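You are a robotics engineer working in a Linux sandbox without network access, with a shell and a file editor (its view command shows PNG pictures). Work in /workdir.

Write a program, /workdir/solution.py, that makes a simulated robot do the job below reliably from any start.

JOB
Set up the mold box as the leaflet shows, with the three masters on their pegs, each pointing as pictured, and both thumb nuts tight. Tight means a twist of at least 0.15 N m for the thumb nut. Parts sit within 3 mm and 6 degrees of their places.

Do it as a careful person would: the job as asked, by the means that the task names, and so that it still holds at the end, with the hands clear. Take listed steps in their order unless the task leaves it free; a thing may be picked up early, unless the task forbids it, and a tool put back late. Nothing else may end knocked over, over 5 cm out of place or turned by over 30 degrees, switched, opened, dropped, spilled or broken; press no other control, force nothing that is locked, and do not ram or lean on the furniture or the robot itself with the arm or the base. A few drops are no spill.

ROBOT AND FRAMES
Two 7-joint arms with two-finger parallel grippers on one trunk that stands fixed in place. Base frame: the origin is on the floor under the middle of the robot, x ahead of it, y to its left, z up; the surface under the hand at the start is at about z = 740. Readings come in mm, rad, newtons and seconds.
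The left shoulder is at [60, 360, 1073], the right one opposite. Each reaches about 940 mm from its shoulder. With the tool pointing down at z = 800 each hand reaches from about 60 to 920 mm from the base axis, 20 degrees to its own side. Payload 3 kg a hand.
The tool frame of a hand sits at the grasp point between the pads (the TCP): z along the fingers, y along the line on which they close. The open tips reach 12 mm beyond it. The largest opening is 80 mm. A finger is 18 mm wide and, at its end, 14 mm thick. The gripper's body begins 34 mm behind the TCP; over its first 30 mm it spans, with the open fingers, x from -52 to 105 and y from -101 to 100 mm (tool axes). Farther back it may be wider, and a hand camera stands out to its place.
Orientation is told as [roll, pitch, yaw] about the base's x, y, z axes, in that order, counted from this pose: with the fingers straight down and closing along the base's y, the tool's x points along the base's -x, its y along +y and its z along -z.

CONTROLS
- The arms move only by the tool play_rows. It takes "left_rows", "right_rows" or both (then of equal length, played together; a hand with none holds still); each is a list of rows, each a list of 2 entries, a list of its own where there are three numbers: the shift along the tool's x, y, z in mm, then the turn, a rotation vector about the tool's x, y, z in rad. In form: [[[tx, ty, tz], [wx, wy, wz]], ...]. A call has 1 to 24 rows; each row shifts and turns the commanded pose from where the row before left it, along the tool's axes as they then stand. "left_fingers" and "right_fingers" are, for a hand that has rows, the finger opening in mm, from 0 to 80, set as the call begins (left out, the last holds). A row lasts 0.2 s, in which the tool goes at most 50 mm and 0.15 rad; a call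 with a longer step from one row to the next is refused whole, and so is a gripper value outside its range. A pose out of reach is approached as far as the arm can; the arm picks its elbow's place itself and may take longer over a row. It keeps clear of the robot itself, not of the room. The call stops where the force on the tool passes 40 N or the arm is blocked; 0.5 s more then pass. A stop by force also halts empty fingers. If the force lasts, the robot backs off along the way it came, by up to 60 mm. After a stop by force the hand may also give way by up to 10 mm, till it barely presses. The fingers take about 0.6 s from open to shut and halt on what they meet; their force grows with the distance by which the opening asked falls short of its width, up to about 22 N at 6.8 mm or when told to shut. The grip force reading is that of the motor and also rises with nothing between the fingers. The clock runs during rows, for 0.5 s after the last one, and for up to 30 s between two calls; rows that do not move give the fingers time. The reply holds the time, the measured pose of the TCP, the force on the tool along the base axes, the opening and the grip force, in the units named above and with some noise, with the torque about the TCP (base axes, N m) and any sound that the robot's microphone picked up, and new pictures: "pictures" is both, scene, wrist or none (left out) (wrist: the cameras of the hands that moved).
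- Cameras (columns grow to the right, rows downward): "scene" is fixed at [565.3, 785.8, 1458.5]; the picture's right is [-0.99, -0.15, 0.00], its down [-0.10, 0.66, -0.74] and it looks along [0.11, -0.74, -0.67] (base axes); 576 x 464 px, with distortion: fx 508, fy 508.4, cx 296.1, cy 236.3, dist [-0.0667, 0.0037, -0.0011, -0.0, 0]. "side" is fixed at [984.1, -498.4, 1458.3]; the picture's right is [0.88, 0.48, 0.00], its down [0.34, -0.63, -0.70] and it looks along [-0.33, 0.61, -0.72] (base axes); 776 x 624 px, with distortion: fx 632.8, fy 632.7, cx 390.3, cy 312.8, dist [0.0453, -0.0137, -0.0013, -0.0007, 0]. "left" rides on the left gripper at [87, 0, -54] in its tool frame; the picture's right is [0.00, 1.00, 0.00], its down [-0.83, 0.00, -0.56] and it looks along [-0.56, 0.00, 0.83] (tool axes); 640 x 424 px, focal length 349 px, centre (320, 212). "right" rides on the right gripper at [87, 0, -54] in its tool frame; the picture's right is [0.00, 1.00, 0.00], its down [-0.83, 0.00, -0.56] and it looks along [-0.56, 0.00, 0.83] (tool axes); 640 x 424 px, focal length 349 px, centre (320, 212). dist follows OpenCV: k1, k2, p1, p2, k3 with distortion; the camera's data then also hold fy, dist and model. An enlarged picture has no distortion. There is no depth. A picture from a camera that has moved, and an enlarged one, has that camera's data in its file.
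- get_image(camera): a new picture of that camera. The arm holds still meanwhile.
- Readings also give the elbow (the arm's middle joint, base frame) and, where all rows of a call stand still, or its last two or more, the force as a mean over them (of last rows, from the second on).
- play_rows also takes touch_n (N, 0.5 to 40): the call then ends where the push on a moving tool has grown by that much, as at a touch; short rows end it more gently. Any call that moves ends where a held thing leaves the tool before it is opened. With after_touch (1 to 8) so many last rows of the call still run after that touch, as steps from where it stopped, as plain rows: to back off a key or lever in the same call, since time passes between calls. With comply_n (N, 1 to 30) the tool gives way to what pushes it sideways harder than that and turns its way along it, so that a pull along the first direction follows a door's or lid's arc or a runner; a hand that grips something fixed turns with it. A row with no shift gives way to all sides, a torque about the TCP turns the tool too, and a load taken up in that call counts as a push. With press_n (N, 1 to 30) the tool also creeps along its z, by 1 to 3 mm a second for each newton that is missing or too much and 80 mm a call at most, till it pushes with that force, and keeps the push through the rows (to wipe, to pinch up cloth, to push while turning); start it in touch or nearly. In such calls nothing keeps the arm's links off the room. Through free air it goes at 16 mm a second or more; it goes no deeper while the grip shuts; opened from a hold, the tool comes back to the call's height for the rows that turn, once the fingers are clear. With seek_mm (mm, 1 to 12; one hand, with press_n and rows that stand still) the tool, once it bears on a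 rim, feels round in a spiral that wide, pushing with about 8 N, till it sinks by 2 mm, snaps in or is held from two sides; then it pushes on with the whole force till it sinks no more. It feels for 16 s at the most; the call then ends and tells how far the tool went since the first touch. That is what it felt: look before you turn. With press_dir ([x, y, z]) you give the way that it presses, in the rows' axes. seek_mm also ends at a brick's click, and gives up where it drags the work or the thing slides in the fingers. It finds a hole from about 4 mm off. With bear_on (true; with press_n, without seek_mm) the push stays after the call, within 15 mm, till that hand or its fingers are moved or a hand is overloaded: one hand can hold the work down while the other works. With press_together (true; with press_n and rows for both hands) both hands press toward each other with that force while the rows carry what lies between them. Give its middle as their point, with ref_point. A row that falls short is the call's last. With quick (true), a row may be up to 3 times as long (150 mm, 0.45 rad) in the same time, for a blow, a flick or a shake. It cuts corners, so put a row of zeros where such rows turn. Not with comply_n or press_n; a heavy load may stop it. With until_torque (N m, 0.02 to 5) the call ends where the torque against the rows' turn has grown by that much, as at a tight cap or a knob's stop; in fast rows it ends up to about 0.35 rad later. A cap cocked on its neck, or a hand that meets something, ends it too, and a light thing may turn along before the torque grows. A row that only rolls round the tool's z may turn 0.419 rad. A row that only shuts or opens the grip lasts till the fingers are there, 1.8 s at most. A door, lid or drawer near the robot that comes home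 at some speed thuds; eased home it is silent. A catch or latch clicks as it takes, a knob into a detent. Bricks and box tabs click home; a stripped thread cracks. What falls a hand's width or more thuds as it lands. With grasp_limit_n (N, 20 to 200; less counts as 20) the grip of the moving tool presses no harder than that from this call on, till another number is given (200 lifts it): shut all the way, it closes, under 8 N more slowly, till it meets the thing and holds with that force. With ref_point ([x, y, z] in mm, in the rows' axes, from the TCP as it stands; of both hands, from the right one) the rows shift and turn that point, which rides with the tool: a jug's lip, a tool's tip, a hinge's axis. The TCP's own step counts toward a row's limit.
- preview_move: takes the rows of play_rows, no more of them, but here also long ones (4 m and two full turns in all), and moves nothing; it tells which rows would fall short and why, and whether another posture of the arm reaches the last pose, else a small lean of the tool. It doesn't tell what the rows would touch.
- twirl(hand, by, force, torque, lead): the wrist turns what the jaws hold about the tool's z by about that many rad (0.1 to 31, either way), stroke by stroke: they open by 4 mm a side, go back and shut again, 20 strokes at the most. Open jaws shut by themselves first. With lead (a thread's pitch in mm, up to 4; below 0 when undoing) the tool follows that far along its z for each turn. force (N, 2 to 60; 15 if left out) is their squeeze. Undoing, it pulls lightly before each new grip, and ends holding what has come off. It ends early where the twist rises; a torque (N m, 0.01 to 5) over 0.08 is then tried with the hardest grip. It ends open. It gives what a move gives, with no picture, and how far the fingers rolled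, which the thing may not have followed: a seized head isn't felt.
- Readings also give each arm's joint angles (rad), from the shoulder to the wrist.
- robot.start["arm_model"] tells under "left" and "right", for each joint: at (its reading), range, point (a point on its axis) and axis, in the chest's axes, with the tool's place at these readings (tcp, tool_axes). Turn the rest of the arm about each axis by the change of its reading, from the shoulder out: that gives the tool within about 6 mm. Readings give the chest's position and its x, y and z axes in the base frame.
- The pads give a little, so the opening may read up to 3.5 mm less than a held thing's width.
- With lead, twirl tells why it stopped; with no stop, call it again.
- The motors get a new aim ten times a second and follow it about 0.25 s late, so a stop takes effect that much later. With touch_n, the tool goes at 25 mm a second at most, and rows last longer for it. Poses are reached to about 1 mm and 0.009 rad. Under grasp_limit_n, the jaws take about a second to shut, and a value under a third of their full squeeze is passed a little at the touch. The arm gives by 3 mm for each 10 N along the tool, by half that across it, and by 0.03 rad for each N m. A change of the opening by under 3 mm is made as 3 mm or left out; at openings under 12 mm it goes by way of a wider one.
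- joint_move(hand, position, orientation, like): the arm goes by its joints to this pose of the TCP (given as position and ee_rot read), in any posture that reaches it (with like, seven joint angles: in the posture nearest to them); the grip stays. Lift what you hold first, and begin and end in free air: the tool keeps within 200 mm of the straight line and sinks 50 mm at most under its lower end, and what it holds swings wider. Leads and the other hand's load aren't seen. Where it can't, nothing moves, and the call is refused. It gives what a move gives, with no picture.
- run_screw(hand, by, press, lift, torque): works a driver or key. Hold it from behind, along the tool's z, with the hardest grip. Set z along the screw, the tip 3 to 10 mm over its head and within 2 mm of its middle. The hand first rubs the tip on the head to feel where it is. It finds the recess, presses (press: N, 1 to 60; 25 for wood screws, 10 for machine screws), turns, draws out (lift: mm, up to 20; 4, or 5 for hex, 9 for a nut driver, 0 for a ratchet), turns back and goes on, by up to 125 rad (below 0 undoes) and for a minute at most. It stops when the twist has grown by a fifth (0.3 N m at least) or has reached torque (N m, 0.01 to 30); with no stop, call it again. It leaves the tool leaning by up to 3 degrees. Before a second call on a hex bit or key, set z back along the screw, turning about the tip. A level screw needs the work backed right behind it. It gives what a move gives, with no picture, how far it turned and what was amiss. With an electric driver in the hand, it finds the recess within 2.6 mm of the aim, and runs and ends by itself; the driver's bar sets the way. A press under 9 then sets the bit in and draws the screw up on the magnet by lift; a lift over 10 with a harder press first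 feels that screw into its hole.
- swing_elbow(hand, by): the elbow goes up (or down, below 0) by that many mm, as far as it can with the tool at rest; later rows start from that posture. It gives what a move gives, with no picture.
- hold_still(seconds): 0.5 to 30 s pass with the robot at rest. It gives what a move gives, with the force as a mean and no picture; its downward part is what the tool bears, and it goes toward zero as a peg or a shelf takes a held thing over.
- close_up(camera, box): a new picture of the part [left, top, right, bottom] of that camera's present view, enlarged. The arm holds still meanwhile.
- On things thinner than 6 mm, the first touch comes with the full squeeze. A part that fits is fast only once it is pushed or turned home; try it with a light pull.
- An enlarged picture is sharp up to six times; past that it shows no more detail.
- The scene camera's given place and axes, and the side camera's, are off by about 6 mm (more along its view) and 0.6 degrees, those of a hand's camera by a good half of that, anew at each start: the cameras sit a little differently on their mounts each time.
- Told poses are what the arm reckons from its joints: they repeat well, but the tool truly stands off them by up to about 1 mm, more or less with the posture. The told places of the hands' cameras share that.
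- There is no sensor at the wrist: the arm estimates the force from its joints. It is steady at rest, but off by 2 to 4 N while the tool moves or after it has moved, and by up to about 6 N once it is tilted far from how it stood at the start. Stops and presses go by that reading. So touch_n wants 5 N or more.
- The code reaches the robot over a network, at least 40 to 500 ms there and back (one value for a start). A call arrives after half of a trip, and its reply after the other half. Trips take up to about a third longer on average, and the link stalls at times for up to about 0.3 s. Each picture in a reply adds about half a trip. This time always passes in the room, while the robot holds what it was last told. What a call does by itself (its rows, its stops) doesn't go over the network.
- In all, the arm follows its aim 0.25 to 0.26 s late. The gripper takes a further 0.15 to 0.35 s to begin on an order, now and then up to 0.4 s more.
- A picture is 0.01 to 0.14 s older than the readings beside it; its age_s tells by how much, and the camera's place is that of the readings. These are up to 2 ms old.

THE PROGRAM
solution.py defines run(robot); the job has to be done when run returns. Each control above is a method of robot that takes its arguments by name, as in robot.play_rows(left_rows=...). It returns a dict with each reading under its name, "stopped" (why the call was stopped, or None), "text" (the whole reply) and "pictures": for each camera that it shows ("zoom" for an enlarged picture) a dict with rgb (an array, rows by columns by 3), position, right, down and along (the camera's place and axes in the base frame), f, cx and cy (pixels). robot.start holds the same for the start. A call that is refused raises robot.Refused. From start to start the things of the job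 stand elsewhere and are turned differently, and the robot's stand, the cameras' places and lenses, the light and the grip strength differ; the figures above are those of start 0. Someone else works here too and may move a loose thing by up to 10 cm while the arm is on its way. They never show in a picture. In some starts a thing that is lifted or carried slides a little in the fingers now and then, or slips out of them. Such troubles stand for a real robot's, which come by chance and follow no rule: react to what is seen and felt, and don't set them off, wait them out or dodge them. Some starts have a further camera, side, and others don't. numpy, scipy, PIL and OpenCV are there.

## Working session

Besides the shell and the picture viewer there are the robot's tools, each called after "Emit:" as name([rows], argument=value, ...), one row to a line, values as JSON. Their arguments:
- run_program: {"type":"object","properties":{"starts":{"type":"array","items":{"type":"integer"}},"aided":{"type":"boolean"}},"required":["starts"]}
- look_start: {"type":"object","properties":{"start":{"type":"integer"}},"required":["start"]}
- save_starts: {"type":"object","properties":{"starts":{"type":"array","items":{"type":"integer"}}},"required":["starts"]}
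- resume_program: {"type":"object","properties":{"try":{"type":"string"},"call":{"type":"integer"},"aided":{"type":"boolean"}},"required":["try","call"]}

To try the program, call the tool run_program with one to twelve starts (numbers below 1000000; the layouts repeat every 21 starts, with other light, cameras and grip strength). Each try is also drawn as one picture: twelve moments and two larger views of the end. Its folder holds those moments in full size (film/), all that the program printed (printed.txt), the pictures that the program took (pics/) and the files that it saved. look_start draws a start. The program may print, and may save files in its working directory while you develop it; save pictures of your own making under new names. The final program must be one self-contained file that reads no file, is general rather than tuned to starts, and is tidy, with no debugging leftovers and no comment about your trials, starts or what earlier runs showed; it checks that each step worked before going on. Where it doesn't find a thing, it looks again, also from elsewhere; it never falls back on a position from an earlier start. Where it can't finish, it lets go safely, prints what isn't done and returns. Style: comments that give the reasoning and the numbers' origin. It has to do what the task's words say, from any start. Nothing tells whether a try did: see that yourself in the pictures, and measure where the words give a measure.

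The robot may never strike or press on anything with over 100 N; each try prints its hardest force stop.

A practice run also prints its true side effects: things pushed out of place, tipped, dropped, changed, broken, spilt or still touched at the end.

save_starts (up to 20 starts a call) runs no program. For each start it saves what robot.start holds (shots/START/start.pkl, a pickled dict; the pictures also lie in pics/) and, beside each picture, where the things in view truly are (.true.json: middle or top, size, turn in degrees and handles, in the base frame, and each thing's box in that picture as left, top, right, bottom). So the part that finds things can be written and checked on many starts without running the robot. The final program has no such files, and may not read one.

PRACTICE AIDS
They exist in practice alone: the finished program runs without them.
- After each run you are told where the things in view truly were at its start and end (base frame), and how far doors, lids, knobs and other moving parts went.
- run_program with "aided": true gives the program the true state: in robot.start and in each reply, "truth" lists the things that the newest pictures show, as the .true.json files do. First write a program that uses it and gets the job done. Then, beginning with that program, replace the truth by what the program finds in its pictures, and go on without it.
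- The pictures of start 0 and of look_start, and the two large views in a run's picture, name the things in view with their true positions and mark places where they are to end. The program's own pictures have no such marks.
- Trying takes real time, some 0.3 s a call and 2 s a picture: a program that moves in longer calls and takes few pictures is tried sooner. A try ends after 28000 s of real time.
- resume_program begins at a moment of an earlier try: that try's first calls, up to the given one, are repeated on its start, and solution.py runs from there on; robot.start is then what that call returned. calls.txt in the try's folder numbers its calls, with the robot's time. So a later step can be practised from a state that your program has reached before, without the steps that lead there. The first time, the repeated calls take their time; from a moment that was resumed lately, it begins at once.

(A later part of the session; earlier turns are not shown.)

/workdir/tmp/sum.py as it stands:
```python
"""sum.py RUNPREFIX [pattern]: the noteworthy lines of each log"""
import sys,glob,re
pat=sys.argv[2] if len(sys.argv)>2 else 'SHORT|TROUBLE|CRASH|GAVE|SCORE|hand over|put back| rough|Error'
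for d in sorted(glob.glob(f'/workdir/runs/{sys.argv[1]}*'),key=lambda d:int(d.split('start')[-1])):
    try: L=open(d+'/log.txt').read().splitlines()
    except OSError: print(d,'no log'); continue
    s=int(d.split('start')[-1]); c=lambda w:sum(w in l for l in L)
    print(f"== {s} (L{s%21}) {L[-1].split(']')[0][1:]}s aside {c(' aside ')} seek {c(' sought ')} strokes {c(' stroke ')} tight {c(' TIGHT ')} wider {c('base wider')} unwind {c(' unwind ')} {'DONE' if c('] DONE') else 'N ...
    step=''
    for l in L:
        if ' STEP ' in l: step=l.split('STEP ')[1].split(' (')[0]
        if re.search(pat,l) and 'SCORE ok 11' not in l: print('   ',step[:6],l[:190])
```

```bash
cd /workdir; python tmp/sum.py 016 | grep -v "no way there" | cut -c1-200; grep -h " unwind " runs/016*/log.txt | awk '{$1="";print}' | uniq | head -50
```

```text
== 8 (L8) 843s aside 1 seek 5 strokes 18 tight 2 wider 0 unwind 2 DONE
    short  [253] TROUBLE the short wall doesn't go in 
    long w [335]    SHORT left (-1.3 0.1 -6.8 | -0.1 0.6 0.1) [ 0.197  0.599  0.122  1.998 -0.119  0.524 -0.25 ] 
    long w [336]    SHORT left (-0.7 0.0 -6.1 | -0.1 -0.3 -0.1) [ 0.195  0.602  0.122  1.998 -0.117  0.513 -0.25 ] 
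== 9 (L9) 1074s aside 4 seek 5 strokes 18 tight 2 wider 0 unwind 4 DONE
    drop [179] TROUBLE the drop is not where it was 
    long w [343]    SHORT left (-1.5 0.1 -5.9 | -0.1 -0.1 0.1) [-0.061  0.913  0.297  1.442 -0.311  0.838 -1.051] 
    long w [355] TROUBLE the long wall is not in its seat 
    clamp  [524] TROUBLE the clamp bar is not in its seat 
== 10 (L10) 98s aside 1 seek 0 strokes 0 tight 0 wider 0 unwind 13 NOT DONE
    star [98]  put back star
    star [98]  put back star
    star [98]  put back star
    star [98]  put back star
    star [98]  put back star
    star [98] SCORE BAD 11 [('heart master', [134.9, 221.4, 0.0], 20.0, 0), ('star master', [316.1, 366.4, 296.0], 27.0, 1), ('drop master', [303.7, -0.3, -8.0], 147.0, 0), ('short wall', [130.6, 164
== 11 (L11) 905s aside 1 seek 5 strokes 20 tight 2 wider 0 unwind 0 DONE
    long w [407] TROUBLE the long wall doesn't go in 
    clamp  [500] TROUBLE the clamp bar is not in its seat 
== 15 (L15) 846s aside 1 seek 2 strokes 18 tight 2 wider 0 unwind 2 DONE
    long w [342]    SHORT left (0.5 0.0 -6.4 | -0.2 -0.3 0.0) [ 0.215  0.747  0.234  1.742 -0.223  0.668 -0.895] 
== 16 (L16) 985s aside 1 seek 4 strokes 20 tight 2 wider 0 unwind 3 DONE
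    heart [144] TROUBLE the heart is not in its seat 
    short  [268]    SHORT left (0.2 0.3 -6.1 | -0.2 -0.0 0.1) [ 0.183  0.62   0.101  1.955 -0.113  0.569 -1.443] 
    short  [290]    SHORT left (-0.7 -1.6 8.7 | 0.1 0.0 -0.2) [ 0.251  0.576  0.038  2.04  -0.216  0.457 -1.325] 
    short  [290] TROUBLE the left arm stopped: it fell short 
    short  [294] TROUBLE the short wall is not in its seat 
    short  [310] TROUBLE the short wall slipped out of the fingers 
    short  [342] TROUBLE the short wall is not in its seat 
== 19 (L19) 629s aside 5 seek 2 strokes 9 tight 1 wider 0 unwind 10 NOT DONE
    star [74] TROUBLE the fingers missed the star 
    thumb  [567] TROUBLE the thumb nut slipped out of the fingers 
    thumb  [594]  hand over thumb nut cost 4.8 (1.8 0.5 15.2 | -2.4 17.9 14.9) [ 0.16 -0.93 -0.34] [-0.02  0.8  -0.59]
    thumb  [623] TROUBLE the right hand missed the thumb nut 
    thumb  [623]  put back thumb nut
    thumb  [629]  hand over thumb nut cost 4.7 (1.8 0.5 15.2 | -2.4 17.9 14.9) [ 0.16 -0.93 -0.34] [-0.02  0.8  -0.59]
    thumb  [629]  put back thumb nut
    thumb  [629]  hand over thumb nut cost 4.7 (1.8 0.5 15.2 | -2.4 17.9 14.9) [ 0.16 -0.93 -0.34] [-0.02  0.8  -0.59]
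    thumb  [629]  put back thumb nut
    thumb  [629]  hand over thumb nut cost 4.7 (1.8 0.5 15.2 | -2.4 17.9 14.9) [ 0.16 -0.93 -0.34] [-0.02  0.8  -0.59]
    thumb  [629]  put back thumb nut
    thumb  [629]  hand over thumb nut cost 4.7 (1.8 0.5 15.2 | -2.4 17.9 14.9) [ 0.16 -0.93 -0.34] [-0.02  0.8  -0.59]
    thumb  [629]  put back thumb nut
    thumb  [629] SCORE BAD 11 [('thumb nut', [124.7, 235.1, 252.5], 0.0, 90)]
== 20 (L20) 91s aside 0 seek 0 strokes 0 tight 0 wider 0 unwind 12 NOT DONE
    star [91]  put back star
    star [91]  put back star
    star [91]  put back star
    star [91]  put back star
    star [91]  put back star
    star [91] SCORE BAD 11 [('heart master', [210.4, 142.8, 0.0], -63.0, 0), ('star master', [192.8, 385.2, 296.0], 35.0, 12), ('drop master', [-3.6, 161.8, 0.0], -95.0, 0), ('short wall', [149.8, 13
 unwind left [ 0.48 -0.853 -0.545 2.717 -0.426 1.227 0.253]
 unwind right [-2.417 0.977 2.41 2.69 -0.602 1.337 0.417]
 unwind left [ 0.405 -0.819 -0.48 2.719 -0.367 1.201 0.199]
 unwind right [-0.737 -0.845 0.546 2.709 0.422 1.234 -0.506]
 unwind right [ 0.367 -0.782 -0.452 2.717 -0.339 1.18 0.168]
 unwind left [-1.119 -1.101 0.822 2.674 0.723 1.44 -0.777]
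 unwind left [ 0.791 -1.028 -0.768 2.686 -0.651 1.381 0.478]
 unwind left [-2.416 0.983 2.41 2.69 -0.609 1.34 0.417]
 unwind left [-2.431 0.972 2.421 2.695 -0.599 1.33 0.417]
 unwind left [-1.08 -1.072 0.803 2.683 0.693 1.41 -0.75 ]
 unwind right [ 0.688 -0.963 -0.702 2.702 -0.578 1.314 0.403]
 unwind right [-0.761 -0.864 0.567 2.714 0.449 1.239 -0.524]
 unwind right [ 0.422 -0.813 -0.492 2.71 -0.379 1.211 0.206]
 unwind right [-0.564 -0.789 0.4 2.724 0.304 1.182 -0.394]
 unwind left [ 0.211 -0.764 -0.304 2.73 -0.223 1.159 0.086]
```

```bash
cd /workdir && ls && wc -l src/*.py && cat src/20_arm.py
```

```text
build.py
pics
runs
shots
solution.py
src
start0
tmp
    37 src/05_dbg.py
    94 src/10_geom.py
   219 src/20_arm.py
   129 src/30_shape.py
   217 src/40_parts.py
    55 src/45_colour.py
   125 src/50_fit.py
   217 src/55_find.py
   253 src/60_scene.py
   281 src/70_plan.py
   244 src/80_work.py
   229 src/85_job.py
   322 src/88_job.py
  2422 total
# ---------------------------------------------------------------------------
# The arms
# ---------------------------------------------------------------------------

# Link lengths, from the joint points in robot.start["arm_model"].
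UPPER_ARM, FOREARM, WRIST_OFFSET, WRIST_TO_TCP = 326.6, 392.8, 88.0, 207.0
FOREARM_KINK = math.atan2(82.5, 384.0)  # joint 5's axis against the elbow-wrist line
FULL_STRETCH = UPPER_ARM + FOREARM
# Where a hand camera is meant to sit on its tool (the brief's figures).
CAMERA_NOMINAL = pose((87, 0, -54), np.array(
    [[0, 1, 0], [-0.8269, 0, -0.5623], [-0.5623, 0, 0.8269]]).T)


class Trouble(Exception):
    """A step didn't work; the caller looks again and retries, or gives up."""


class View:
    """A picture with its pinhole camera, and the hand's state if it rides on one."""

    def __init__(self, picture, arm):
        self.rgb = np.asarray(picture["rgb"], np.float32)
        self.f, self.centre = picture["f"], np.array([picture["cx"], picture["cy"]])
        self.tool = told_camera(picture) @ inverse(arm.told_mount)
        self.camera = self.tool @ arm.mount
        self.opening, self.hand, self.table = arm.opening, arm.name, arm.table
        self.size = np.array(self.rgb.shape[1::-1])
        self.cache = {}

    def project(self, points):
        """Pixels (whole numbers are pixel centres) and depths of base-frame points."""
        local = apply(inverse(self.camera), points)
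        depth = local[..., 2]
        pixels = self.f * local[..., :2] / np.maximum(depth, 1.0)[..., None]
        return pixels + self.centre - 0.5, depth

    def rays(self, pixels):
        xy = (np.asarray(pixels, float) + 0.5 - self.centre) / self.f
        return unit(np.concatenate([xy, np.ones_like(xy[..., :1])], -1) @ self.camera[:3, :3].T)

    def on_level(self, pixels, z):
        rays, eye = self.rays(pixels), self.camera[:3, 3]
        return eye + rays * ((z - eye[2]) / np.minimum(rays[..., 2:], -1e-3))

    def shows(self, pixels, margin=0):
        return np.all((pixels >= margin) & (pixels <= self.size - 1 - margin), -1)


def told_camera(picture):
    axes = np.array([picture["right"], picture["down"], picture["along"]], float).T
    u, _, vt = np.linalg.svd(axes)
    return pose(picture["position"], u @ vt)


class Arm:
    """Moves one hand to absolute poses and takes its camera's pictures."""

    def __init__(self, robot, name):
        self.robot, self.name = robot, name
        start = robot.start
        model = start["arm_model"][name]
        self.shoulder = np.array(start["chest position"]) + model["point"][0]
        # The left arm counts its last joint with the tool's yaw, the right against it.
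        self.twist_sign = math.copysign(1, model["axis"][6][2])
        self.twist_range = sorted(self.twist_sign * q for q in model["range"][6])
        self.side = 1 if name == "left" else -1
        self.read(start)
        self.aim = self.at.copy()
        # The start's posture, with the elbow and the wrist's bend brought into one upright plane.
        self.rest = (self.joints * (0, 1, 0, 1, 0, 1, 0)).tolist()
        self.shunned = []  # poses that it has failed to get to
        picture = start["pictures"][name]
        self.lens = picture["f"], np.array(np.shape(picture["rgb"])[1::-1])
        self.told_mount = inverse(self.at) @ told_camera(picture)
        self.mount = self.told_mount.copy()
        self.table = None  # the table's colour as this hand's camera has it
        self.load = None  # the part in the fingers, its pose in the tool's frame

    def read(self, reply):
        axes = Rotation.from_euler("xyz", reply[self.name + "_ee_rot"]).as_matrix() @ DOWN
        self.at = pose(reply[self.name + "_position"], axes)
        self.opening = reply[self.name + "_gripper_width"]
        self.force = np.array(reply[self.name + "_force"], float)
        self.torque = np.array(reply[self.name + "_wrist_torque"], float)
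        self.joints = np.array(reply[self.name + "_joint angles"], float)
        self.twist = self.twist_sign * self.joints[6]
        self.reply = reply
        CLOCK[0] = reply["clock"]  #DBG

    def posture(self, tools):
        """For tool poses: mm of stretch to spare, the last joint's twist, and the wrist's bend.

        The elbow is taken to stand in the upright plane through shoulder and wrist, which
        is how the arm carries it over this table. The bend is below 0 where the hand points
        above the forearm's line: joint 6 allows only 0.58 rad of that before the wrist turns over.
        """
        tools = np.asarray(tools)
        x, z = tools[..., :3, 0], tools[..., :3, 2]
        behind = tools[..., :3, 3] - WRIST_TO_TCP * z - self.shoulder
        fore = unit(behind * (1, 1, 0))
        for _ in range(6):
            across = unit(np.cross((0, 0, 1), fore))
            below = np.cross(across, fore)
            down, aside = np.sum(z * below, -1), np.abs(np.sum(z * across, -1))
            # With hand and forearm nearly in line, the wrist's offset keeps to the upper side.
            out = fore - np.maximum(0, 0.35 - down - aside)[..., None] * below
            out = unit(out - z * np.sum(out * z, -1, keepdims=True))
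            wrist = behind - WRIST_OFFSET * out
            span = np.linalg.norm(wrist, axis=-1)
            elbow = np.arccos(np.clip((span ** 2 + FOREARM ** 2 - UPPER_ARM ** 2)
                                      / (2 * span * FOREARM), -1, 1))
            slope = (np.arcsin(wrist[..., 2] / span) - elbow - FOREARM_KINK)[..., None]
            fore = unit(wrist * (1, 1, 0)) * np.cos(slope) + np.sin(slope) * (0, 0, 1)
        twist = np.arctan2(np.sum(np.cross(out, x) * z, -1), -np.sum(out * x, -1))
        middle = np.mean(self.twist_range)
        return FULL_STRETCH - span, middle + wrap(twist - middle), down + 0.4 * aside

    @property
    def drift(self):
        """How far (rad) the elbow has swung out of that plane, or the wrist beyond a quarter turn.

        The arm has a joint to spare, which wanders with every straight move."""
        return max(abs(self.joints[2]), abs(self.joints[4]) - 1.1)

    def path(self, start, goal, step):
        """Poses on the straight way, turning the way round that the last joint allows."""
        leans = [turn_of(swing((0, 0, -1), p[:3, 2])) for p in (start, goal)]
        yaws = [heading(turn(-lean) @ p[:3, :3] @ DOWN) for lean, p in zip(leans, (start, goal))]
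        bearings = [math.atan2(*(p[:2, 3] - self.shoulder[:2])[::-1]) for p in (start, goal)]
        twists = self.posture([start, goal])[1]
        rough = twists[1] - twists[0] + bearings[1] - bearings[0]
        spin = rough + wrap(yaws[1] - yaws[0] - rough)
        shift = goal[:3, 3] - start[:3, 3]
        # A row may turn 0.15 rad at most.
        count = max(1, math.ceil(np.linalg.norm(shift) / step),
                    math.ceil(math.hypot(spin, np.linalg.norm(leans[1] - leans[0])) / 0.125))
        return [pose(start[:3, 3] + k * shift,
                     turn(leans[0] + k * (leans[1] - leans[0])) @ tool_axes(yaws[0] + k * spin))
                for k in np.arange(1, count + 1) / count]

    def play(self, poses, fingers=None, **options):
        """Runs through the poses; returns why the arm stopped early, or None."""
        if fingers is not None:
            options[self.name + "_fingers"] = float(np.clip(fingers, 0, 80))
        for first in range(0, len(poses), 24):
            rows, last = [], self.aim
            for p in poses[first:first + 24]:
                change = inverse(last) @ p
                rows.append(np.round([change[:3, 3], turn_of(change[:3, :3])], 6).tolist())
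                last = p
            self.command(self.robot.play_rows, **{self.name + "_rows": rows}, **options)
            self.aim = last
            if self.reply["stopped"] or options.keys() & {"press_n"}: log("   <", self.name, said(self.reply))  #DBG
            distance, angle = apart(self.at, self.aim)
            # Rows count from the commanded pose. It is kept while the arm follows it
            # within its 1 mm and 0.009 rad; else the robot has put it where the tool is.
            if self.reply["stopped"] or distance > 3.5 or angle > 0.035 or "press_n" in options:
                self.aim = self.at.copy()
            if self.reply["stopped"]:
                return self.reply["stopped"]
            if (distance > 6 or angle > 0.07) and "press_n" not in options:
                log("   SHORT", self.name, fmt(self.at, last), self.joints, said(self.reply))  #DBG
                self.shunned.append(poses[-1])
                return "it fell short"
        return None

    def command(self, control, **arguments):
        try:
            self.read(control(**arguments))
        except self.robot.Refused as refusal:
            raise Trouble(f"a move was refused: {refusal}") from refusal

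    def unwind(self, position):
        """Goes by the joints to hang upright at this position, in the posture of rest."""
        log("   unwind", self.name, self.joints)  #DBG
        self.command(self.robot.joint_move, hand=self.name, position=position, orientation=[0, 0, 0], like=self.rest)
        self.aim = self.at.copy()

    def move(self, *goals, step=45.0, fingers=None, **options):
        poses, last = [], self.aim
        for goal in goals:
            poses += self.path(last, goal, step)
            last = goal
        return self.play(poses, fingers, **options)

    def creep(self, goal, step=10.0, **options):
        """A short move that allows for the lag of half a millimetre that friction leaves."""
        return self.move(goal @ inverse(self.at) @ self.aim, step=step, **options)

    def roll(self, angle, step, **options):
        """Turns the tool about its own z; pointing down, a positive angle is clockwise."""
        count = max(1, math.ceil(abs(angle) / step))
        return self.play([self.aim @ pose(axes=about_z(angle * (k + 1) / count)) for k in range(count)], **options)

    def press(self, force, rows=3, **options):
        """Pushes straight down with this force, however the tool leans."""
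        return self.play([self.aim] * rows, press_n=force, press_dir=(-self.aim[2, :3]).tolist(), **options)

    def set_fingers(self, opening):
        # The gripper may take 0.75 s to begin and 0.6 s to travel; the call adds 0.5 s.
        self.play([self.aim] * 4, opening)

    def picture(self):
        reply = self.robot.get_image(camera=self.name)
        return keep(View(reply["pictures"][self.name], self), reply)  #DBG
        return View(reply["pictures"][self.name], self)

    def close_up(self, point, radius):
        """An enlarged picture of what lies within the radius of the point."""
        x, y, depth = apply(inverse(self.at @ self.mount), point)
        f, size = self.lens
        # It gains detail up to six times.
        half = size * np.clip(f * radius / depth / size[1], 1 / 12, 1 / 2)
        middle = np.clip(f * np.array([x, y]) / depth + size / 2, half, size - half)
        reply = self.robot.close_up(camera=self.name, box=[int(v) for v in (*(middle - half), *(middle + half))])
        return keep(View(reply["pictures"]["zoom"], self), reply)  #DBG
        return View(reply["pictures"]["zoom"], self)
```

```bash
cd /workdir && cat src/80_work.py
```

```text
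# ---------------------------------------------------------------------------
# Moving about and looking
# ---------------------------------------------------------------------------


def yaw_of(tool):
    return heading(tool[:3, :3] @ DOWN)


def bearing(arm, point):
    return math.atan2(*(point[:2] - arm.shoulder[:2])[::-1])


def load_points(arm):
    return arm.load and apply(arm.load.place, arm.load.kind.points[::3])


def fingers_of(arm):
    return [(Shape(finger_prisms(arm.opening), 30), arm.at)]


class Looker:
    """Moves the hands clear of all that is known, and keeps that knowledge up to date."""

    def __init__(self, robot):
        self.robot, self.scene = robot, None
        self.arms = [Arm(robot, "left"), Arm(robot, "right")]

    def other(self, arm):
        return self.arms[arm is self.arms[0]]

    def nearest_arm(self, point):
        return min(self.arms, key=lambda arm: np.linalg.norm(point - arm.shoulder))

    def relief(self, without=None):
        return Relief(self.scene.things(without) if self.scene else [])

    def check(self, arm, stop):
        """Raises Trouble if a move was stopped or the fingers have shut on nothing."""
        if arm.load and arm.opening < 2:
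            self.lose(arm)
        if stop:
            raise Trouble(f"the {arm.name} arm stopped: {stop}")

    def lose(self, arm):
        load, arm.load = arm.load, None
        self.scene.last_seen[load.kind] = apply(arm.at, load.middle) * (1, 1, 0) + (0, 0, BASE_TOP)
        raise Trouble(f"the {load.kind.name} slipped out of the fingers")

    def travel(self, arm, goal, fingers=None):
        """Takes the hand to the goal; an arm whose posture has drifted first sets that right."""
        if arm.drift > 1.1:
            self.park(arm)
        self.check(arm, arm.play(self.route(arm, goal, fingers), fingers))
        log("   at", arm.name, arm.joints)  #DBG

    def route(self, arm, goal, fingers=None):
        """Poses straight to the goal if there is room, else up, across and down."""
        relief, ends = self.relief(), [arm.aim, goal]
        while True:
            way = np.array(ends[:1] + arm.path(*ends, 7))
            room = relief.headroom(way, max(arm.opening, fingers or 0), 10, load_points(arm)).min()
            level = min(end[2, 3] for end in ends) + 10
            if room > 12 or level > 1100:
                break
            ends = [raised(end, max(0, level - end[2, 3])) for end in ends]
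        poses, last = [], arm.aim
        for end, step in zip(ends + [goal], (20, 20 if arm.load else 45, 20)):
            if apart(last, end) > (0, 1e-3):
                poses += arm.path(last, end, step) + [end]  # the pause keeps the corner sharp
                last = end
        return poses

    def use(self, arm):
        """Takes the other hand out of this one's way."""
        self.park(self.other(arm))

    def park(self, arm):
        """Takes the hand up and aside, where it has the room to get back its posture of rest."""
        position = [380, 400 * arm.side, 1070]
        home = pose(position, DOWN)
        stuck = apart(arm.at, home)[0] > 20 and arm.play(self.route(arm, home))
        if stuck:  # a move by the joints may sink 50 mm
            arm.move(raised(arm.aim, max(0, 980 - arm.aim[2, 3])))
        if stuck or arm.drift > 0.3:
            arm.unwind(position)
        self.check(arm, None)

    def look_at(self, arm, point, yaw, distance, fingers=None):
        """A picture with the point in its middle."""
        self.use(arm)
        tool = viewpoint(arm, self.relief(), point, yaw, distance, load=load_points(arm))
        if tool is None:
            raise Trouble(f"the {arm.name} arm has no view of {np.round(point)}")
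        self.travel(arm, tool, fingers)
        return arm.picture()

    def overview(self, arm, shift=0):
        """Four pictures from 340 mm up, which cover this arm's half of the table."""
        self.use(arm)
        views = []
        for x, y, lean in ((520, 330, 0.15), (680, 330, 0), (680, 100, 0), (520, 100, 0.15)):
            self.travel(arm, pose((x - shift, arm.side * (y + 2 * shift), 1080), tool_axes(0, lean)))
            views.append(arm.picture())
        return views

    def survey(self):
        """Finds the base, calibrates the cameras on it, and finds all the rest."""
        views = []
        for arm in self.arms:
            own = self.overview(arm)
            arm.table = commonest_colour(own)
            for view in own:
                view.table = arm.table
            views += own
        base = find_base(views)
        close = [self.look_at(arm, base[:3, 3], bearing(arm, base[:3, 3]) + off, 250)
                 for arm in self.arms[::-1] for off in (-0.9, 0.9)]
        base = calibrate(self.arms, views + close, base)
        log("base", fmt(base), versus(BASE, base, close[-1]), [fmt(a.mount, a.told_mount) for a in self.arms])  #DBG
        self.scene = Scene(views, base)
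        self.scene.update(views, FAMILIES[:4])
        log("loose", [p.kind.name[:7] for p in self.scene.loose])  #DBG

    def read_leaflet(self):
        """The masters' seats, from a close view of the leaflet's drawing."""
        drawing = self.scene.leaflet @ DRAWING
        point, facing = drawing[:3, 3], math.atan2(-drawing[1, 2], -drawing[0, 2])
        near = self.nearest_arm(point)
        for arm, off, distance in ((near, 0, 260), (self.other(near), 0, 300), (near, 0.4, 200), (near, -0.4, 200)):
            try:
                self.look_at(arm, point, facing + off, distance)
                return read_drawing(arm.close_up(point, 60), self.scene.leaflet)
            except Trouble as trouble:
                print(f"Looking again: {trouble}")
        self.survey()
        raise Trouble("the leaflet can't be read")

    def track_base(self, arm, view):
        """Refits the base in this view. Its height is left a little free, as the arm's
        own reckoning is off by up to a millimetre in a way that changes with its posture."""
        scene, box = self.scene, self.scene.box()
        others = [(part.kind, part.place) for part in scene.loose]
        others += [(arm.load.kind, view.tool @ arm.load.place)] if arm.load else []

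        def refit(start):
            flat = pose((*start[:2, 3], BASE_TOP), about_z(heading(start)))
            return fit(box, start, [view], stiffness((4, 4, 1), (0.2, 0.2, 2)), (5, 2, 1, 0.6), others, flat)

        result = refit(scene.base)
        if result.support < 0.87:
            wider = max((refit(scene.base @ way) for way in ROUND_ABOUT), key=lambda result: result.support)
            log("  base wider %.2f -> %.2f" % (result.support, wider.support))  #DBG
            result = wider if wider.support > result.support + 0.05 else result
        log("  base", view.number, "%.2f/%d" % (result.support, result.count), fmt(result.place, scene.base), versus(BASE, result.place, view))  #DBG
        note("base", view, place=result.place)  #DBG
        if result.support < 0.68 or result.count < 40:
            scene.base_lost = True
            raise Trouble("the base is not where it was")
        scene.base = result.place

    def find_base_again(self, arm):
        """Finds a base that has been moved; it is taken to have turned by less than a quarter."""
        scene, old = self.scene, self.scene.base
        views = [self.look_at(arm, old[:3, 3], bearing(arm, old[:3, 3]) + off, 380) for off in (-0.9, 0, 0.9)]
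        within = (np.linalg.norm(GRID - old[:2, 3], axis=2) < 260) & (GRID[..., 0] > scene.table_edge)
        new = find_base(views, scene.box(), within)
        scene.base = min((new, new @ HALF_TURN), key=lambda place: apart(place, old)[1])
        log("  base again", fmt(scene.base, old))  #DBG
        try:
            for view in views:
                self.track_base(arm, view)
        except Trouble:
            scene.base = old
            raise
        scene.base_lost = False

    def track_load(self, arm, view, fresh=False):
        """Refits the held part in this view.

        One camera hardly tells nearer from higher. But a part just gripped is still at its
        old height, and later it can only slide down and swing between the pads.
        """
        load, others = arm.load, self.scene.things()
        # A frame at the TCP with y along the closing line and z as nearly down as can be.
        plumb = pose(axes=turn((0, math.atan2(-view.tool[2, 0], -view.tool[2, 2]), 0)))

        def refit(start, mm, degrees, reaches):
            prior = carried_over(stiffness(mm, degrees), inverse(plumb) @ start)
            return fit(load.kind, view.tool @ start, [view], prior, reaches, others)

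        if fresh:
            result = refit(load.place, (1.2, 0.7, 0.4), (2, 2, 5), (2.5, 1.2, 0.7))
        else:
            result = refit(load.place, (0.2, 0.3, 1), (0.7, 1.5, 0.7), (2, 1, 0.7))
        if result.score < 0.9:
            if fresh:
                slips = [pose((x, 0, 0), about_z(a * DEG)) for x in (0, -4, 4) for a in (0, -14, 14)]
            else:
                slips = [pose((0, 0, z), turn((0, a * DEG, 0))) for z in (0, 3, 7) for a in range(-40, 41, 8)]
            wider = max((refit(plumb @ slip @ inverse(plumb) @ load.place, (1.5, 0.7, 2), (3, 5, 5), (4, 2, 1, 0.7))
                         for slip in slips), key=lambda result: result.score)
            log("  wider %.2f -> %.2f" % (result.score, wider.score))  #DBG
            result = wider if wider.score > result.score + 0.12 else result
        if fresh and load.kind is NUT:  # seen from this near, it is plain which way up it is
            turned = overturned(NUT, inverse(view.tool) @ result.place)
            result = max([result] + [refit(pose((0, 0, z)) @ turned, 1.5, 2, (2.5, 1.2, 0.7)) for z in (0, -3, 3)],
                         key=lambda result: nut_merit(result, [view]))
        place = inverse(view.tool) @ result.place
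        log("  load", view.number, "%.2f %.2f/%d" % (result.support, result.detail, result.count), fmt(place, load.place), "w", arm.opening, versus(load.kind, result.place, view))  #DBG
        note("load", view, kind=load.kind.name, place=result.place)  #DBG
        if result.support < 0.4:
            raise Trouble(f"the {load.kind.name} isn't in the fingers as it should be")
        load.place = place

    def locate(self, part, views):
        """Refits a loose part in close views."""
        kind = part.kind
        result = identify([kind], part.middle, views, self.scene.things(part), part.place)[1]
        log("  locate", kind.name, [v.number for v in views], "%.2f %.2f/%d" % (result.support, result.detail, result.count), fmt(result.place), versus(kind, result.place, views[-1]))  #DBG
        for v in views: note("locate", v, kind=kind.name, place=result.place)  #DBG
        if result.support < 0.65:
            self.scene.forget(part)
            raise Trouble(f"the {kind.name} is not where it was")
        # The star's socket is taken to be where it was before.
        part.place = min((result.place @ t for t in kind.looks[:max(1, len(kind.looks) // 2)]),
                         key=lambda place: apart(place, part.place)[1])

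    def search(self, kind):
        """Looks for a missing part: round where it was last seen, then over the whole table."""
        family = [kinds for kinds in FAMILIES if kind in kinds]
        point, support = self.scene.last_seen.pop(kind, None), 0
        if point is not None:
            arm = self.nearest_arm(point)
            support = self.scene.update([self.look_at(arm, point, bearing(arm, point) + off, 330, 80)
                                         for off in (-0.9, 0, 0.9)], family)
        for shift in (0, 40):
            if support < 0.75 - shift / 200 or not self.scene.lying(kind):
                support = max(support, self.scene.update(
                    [view for arm in self.arms for view in self.overview(arm, shift)], family))
        if not self.scene.lying(kind):
            raise Trouble(f"no {kind.name} can be found")
```

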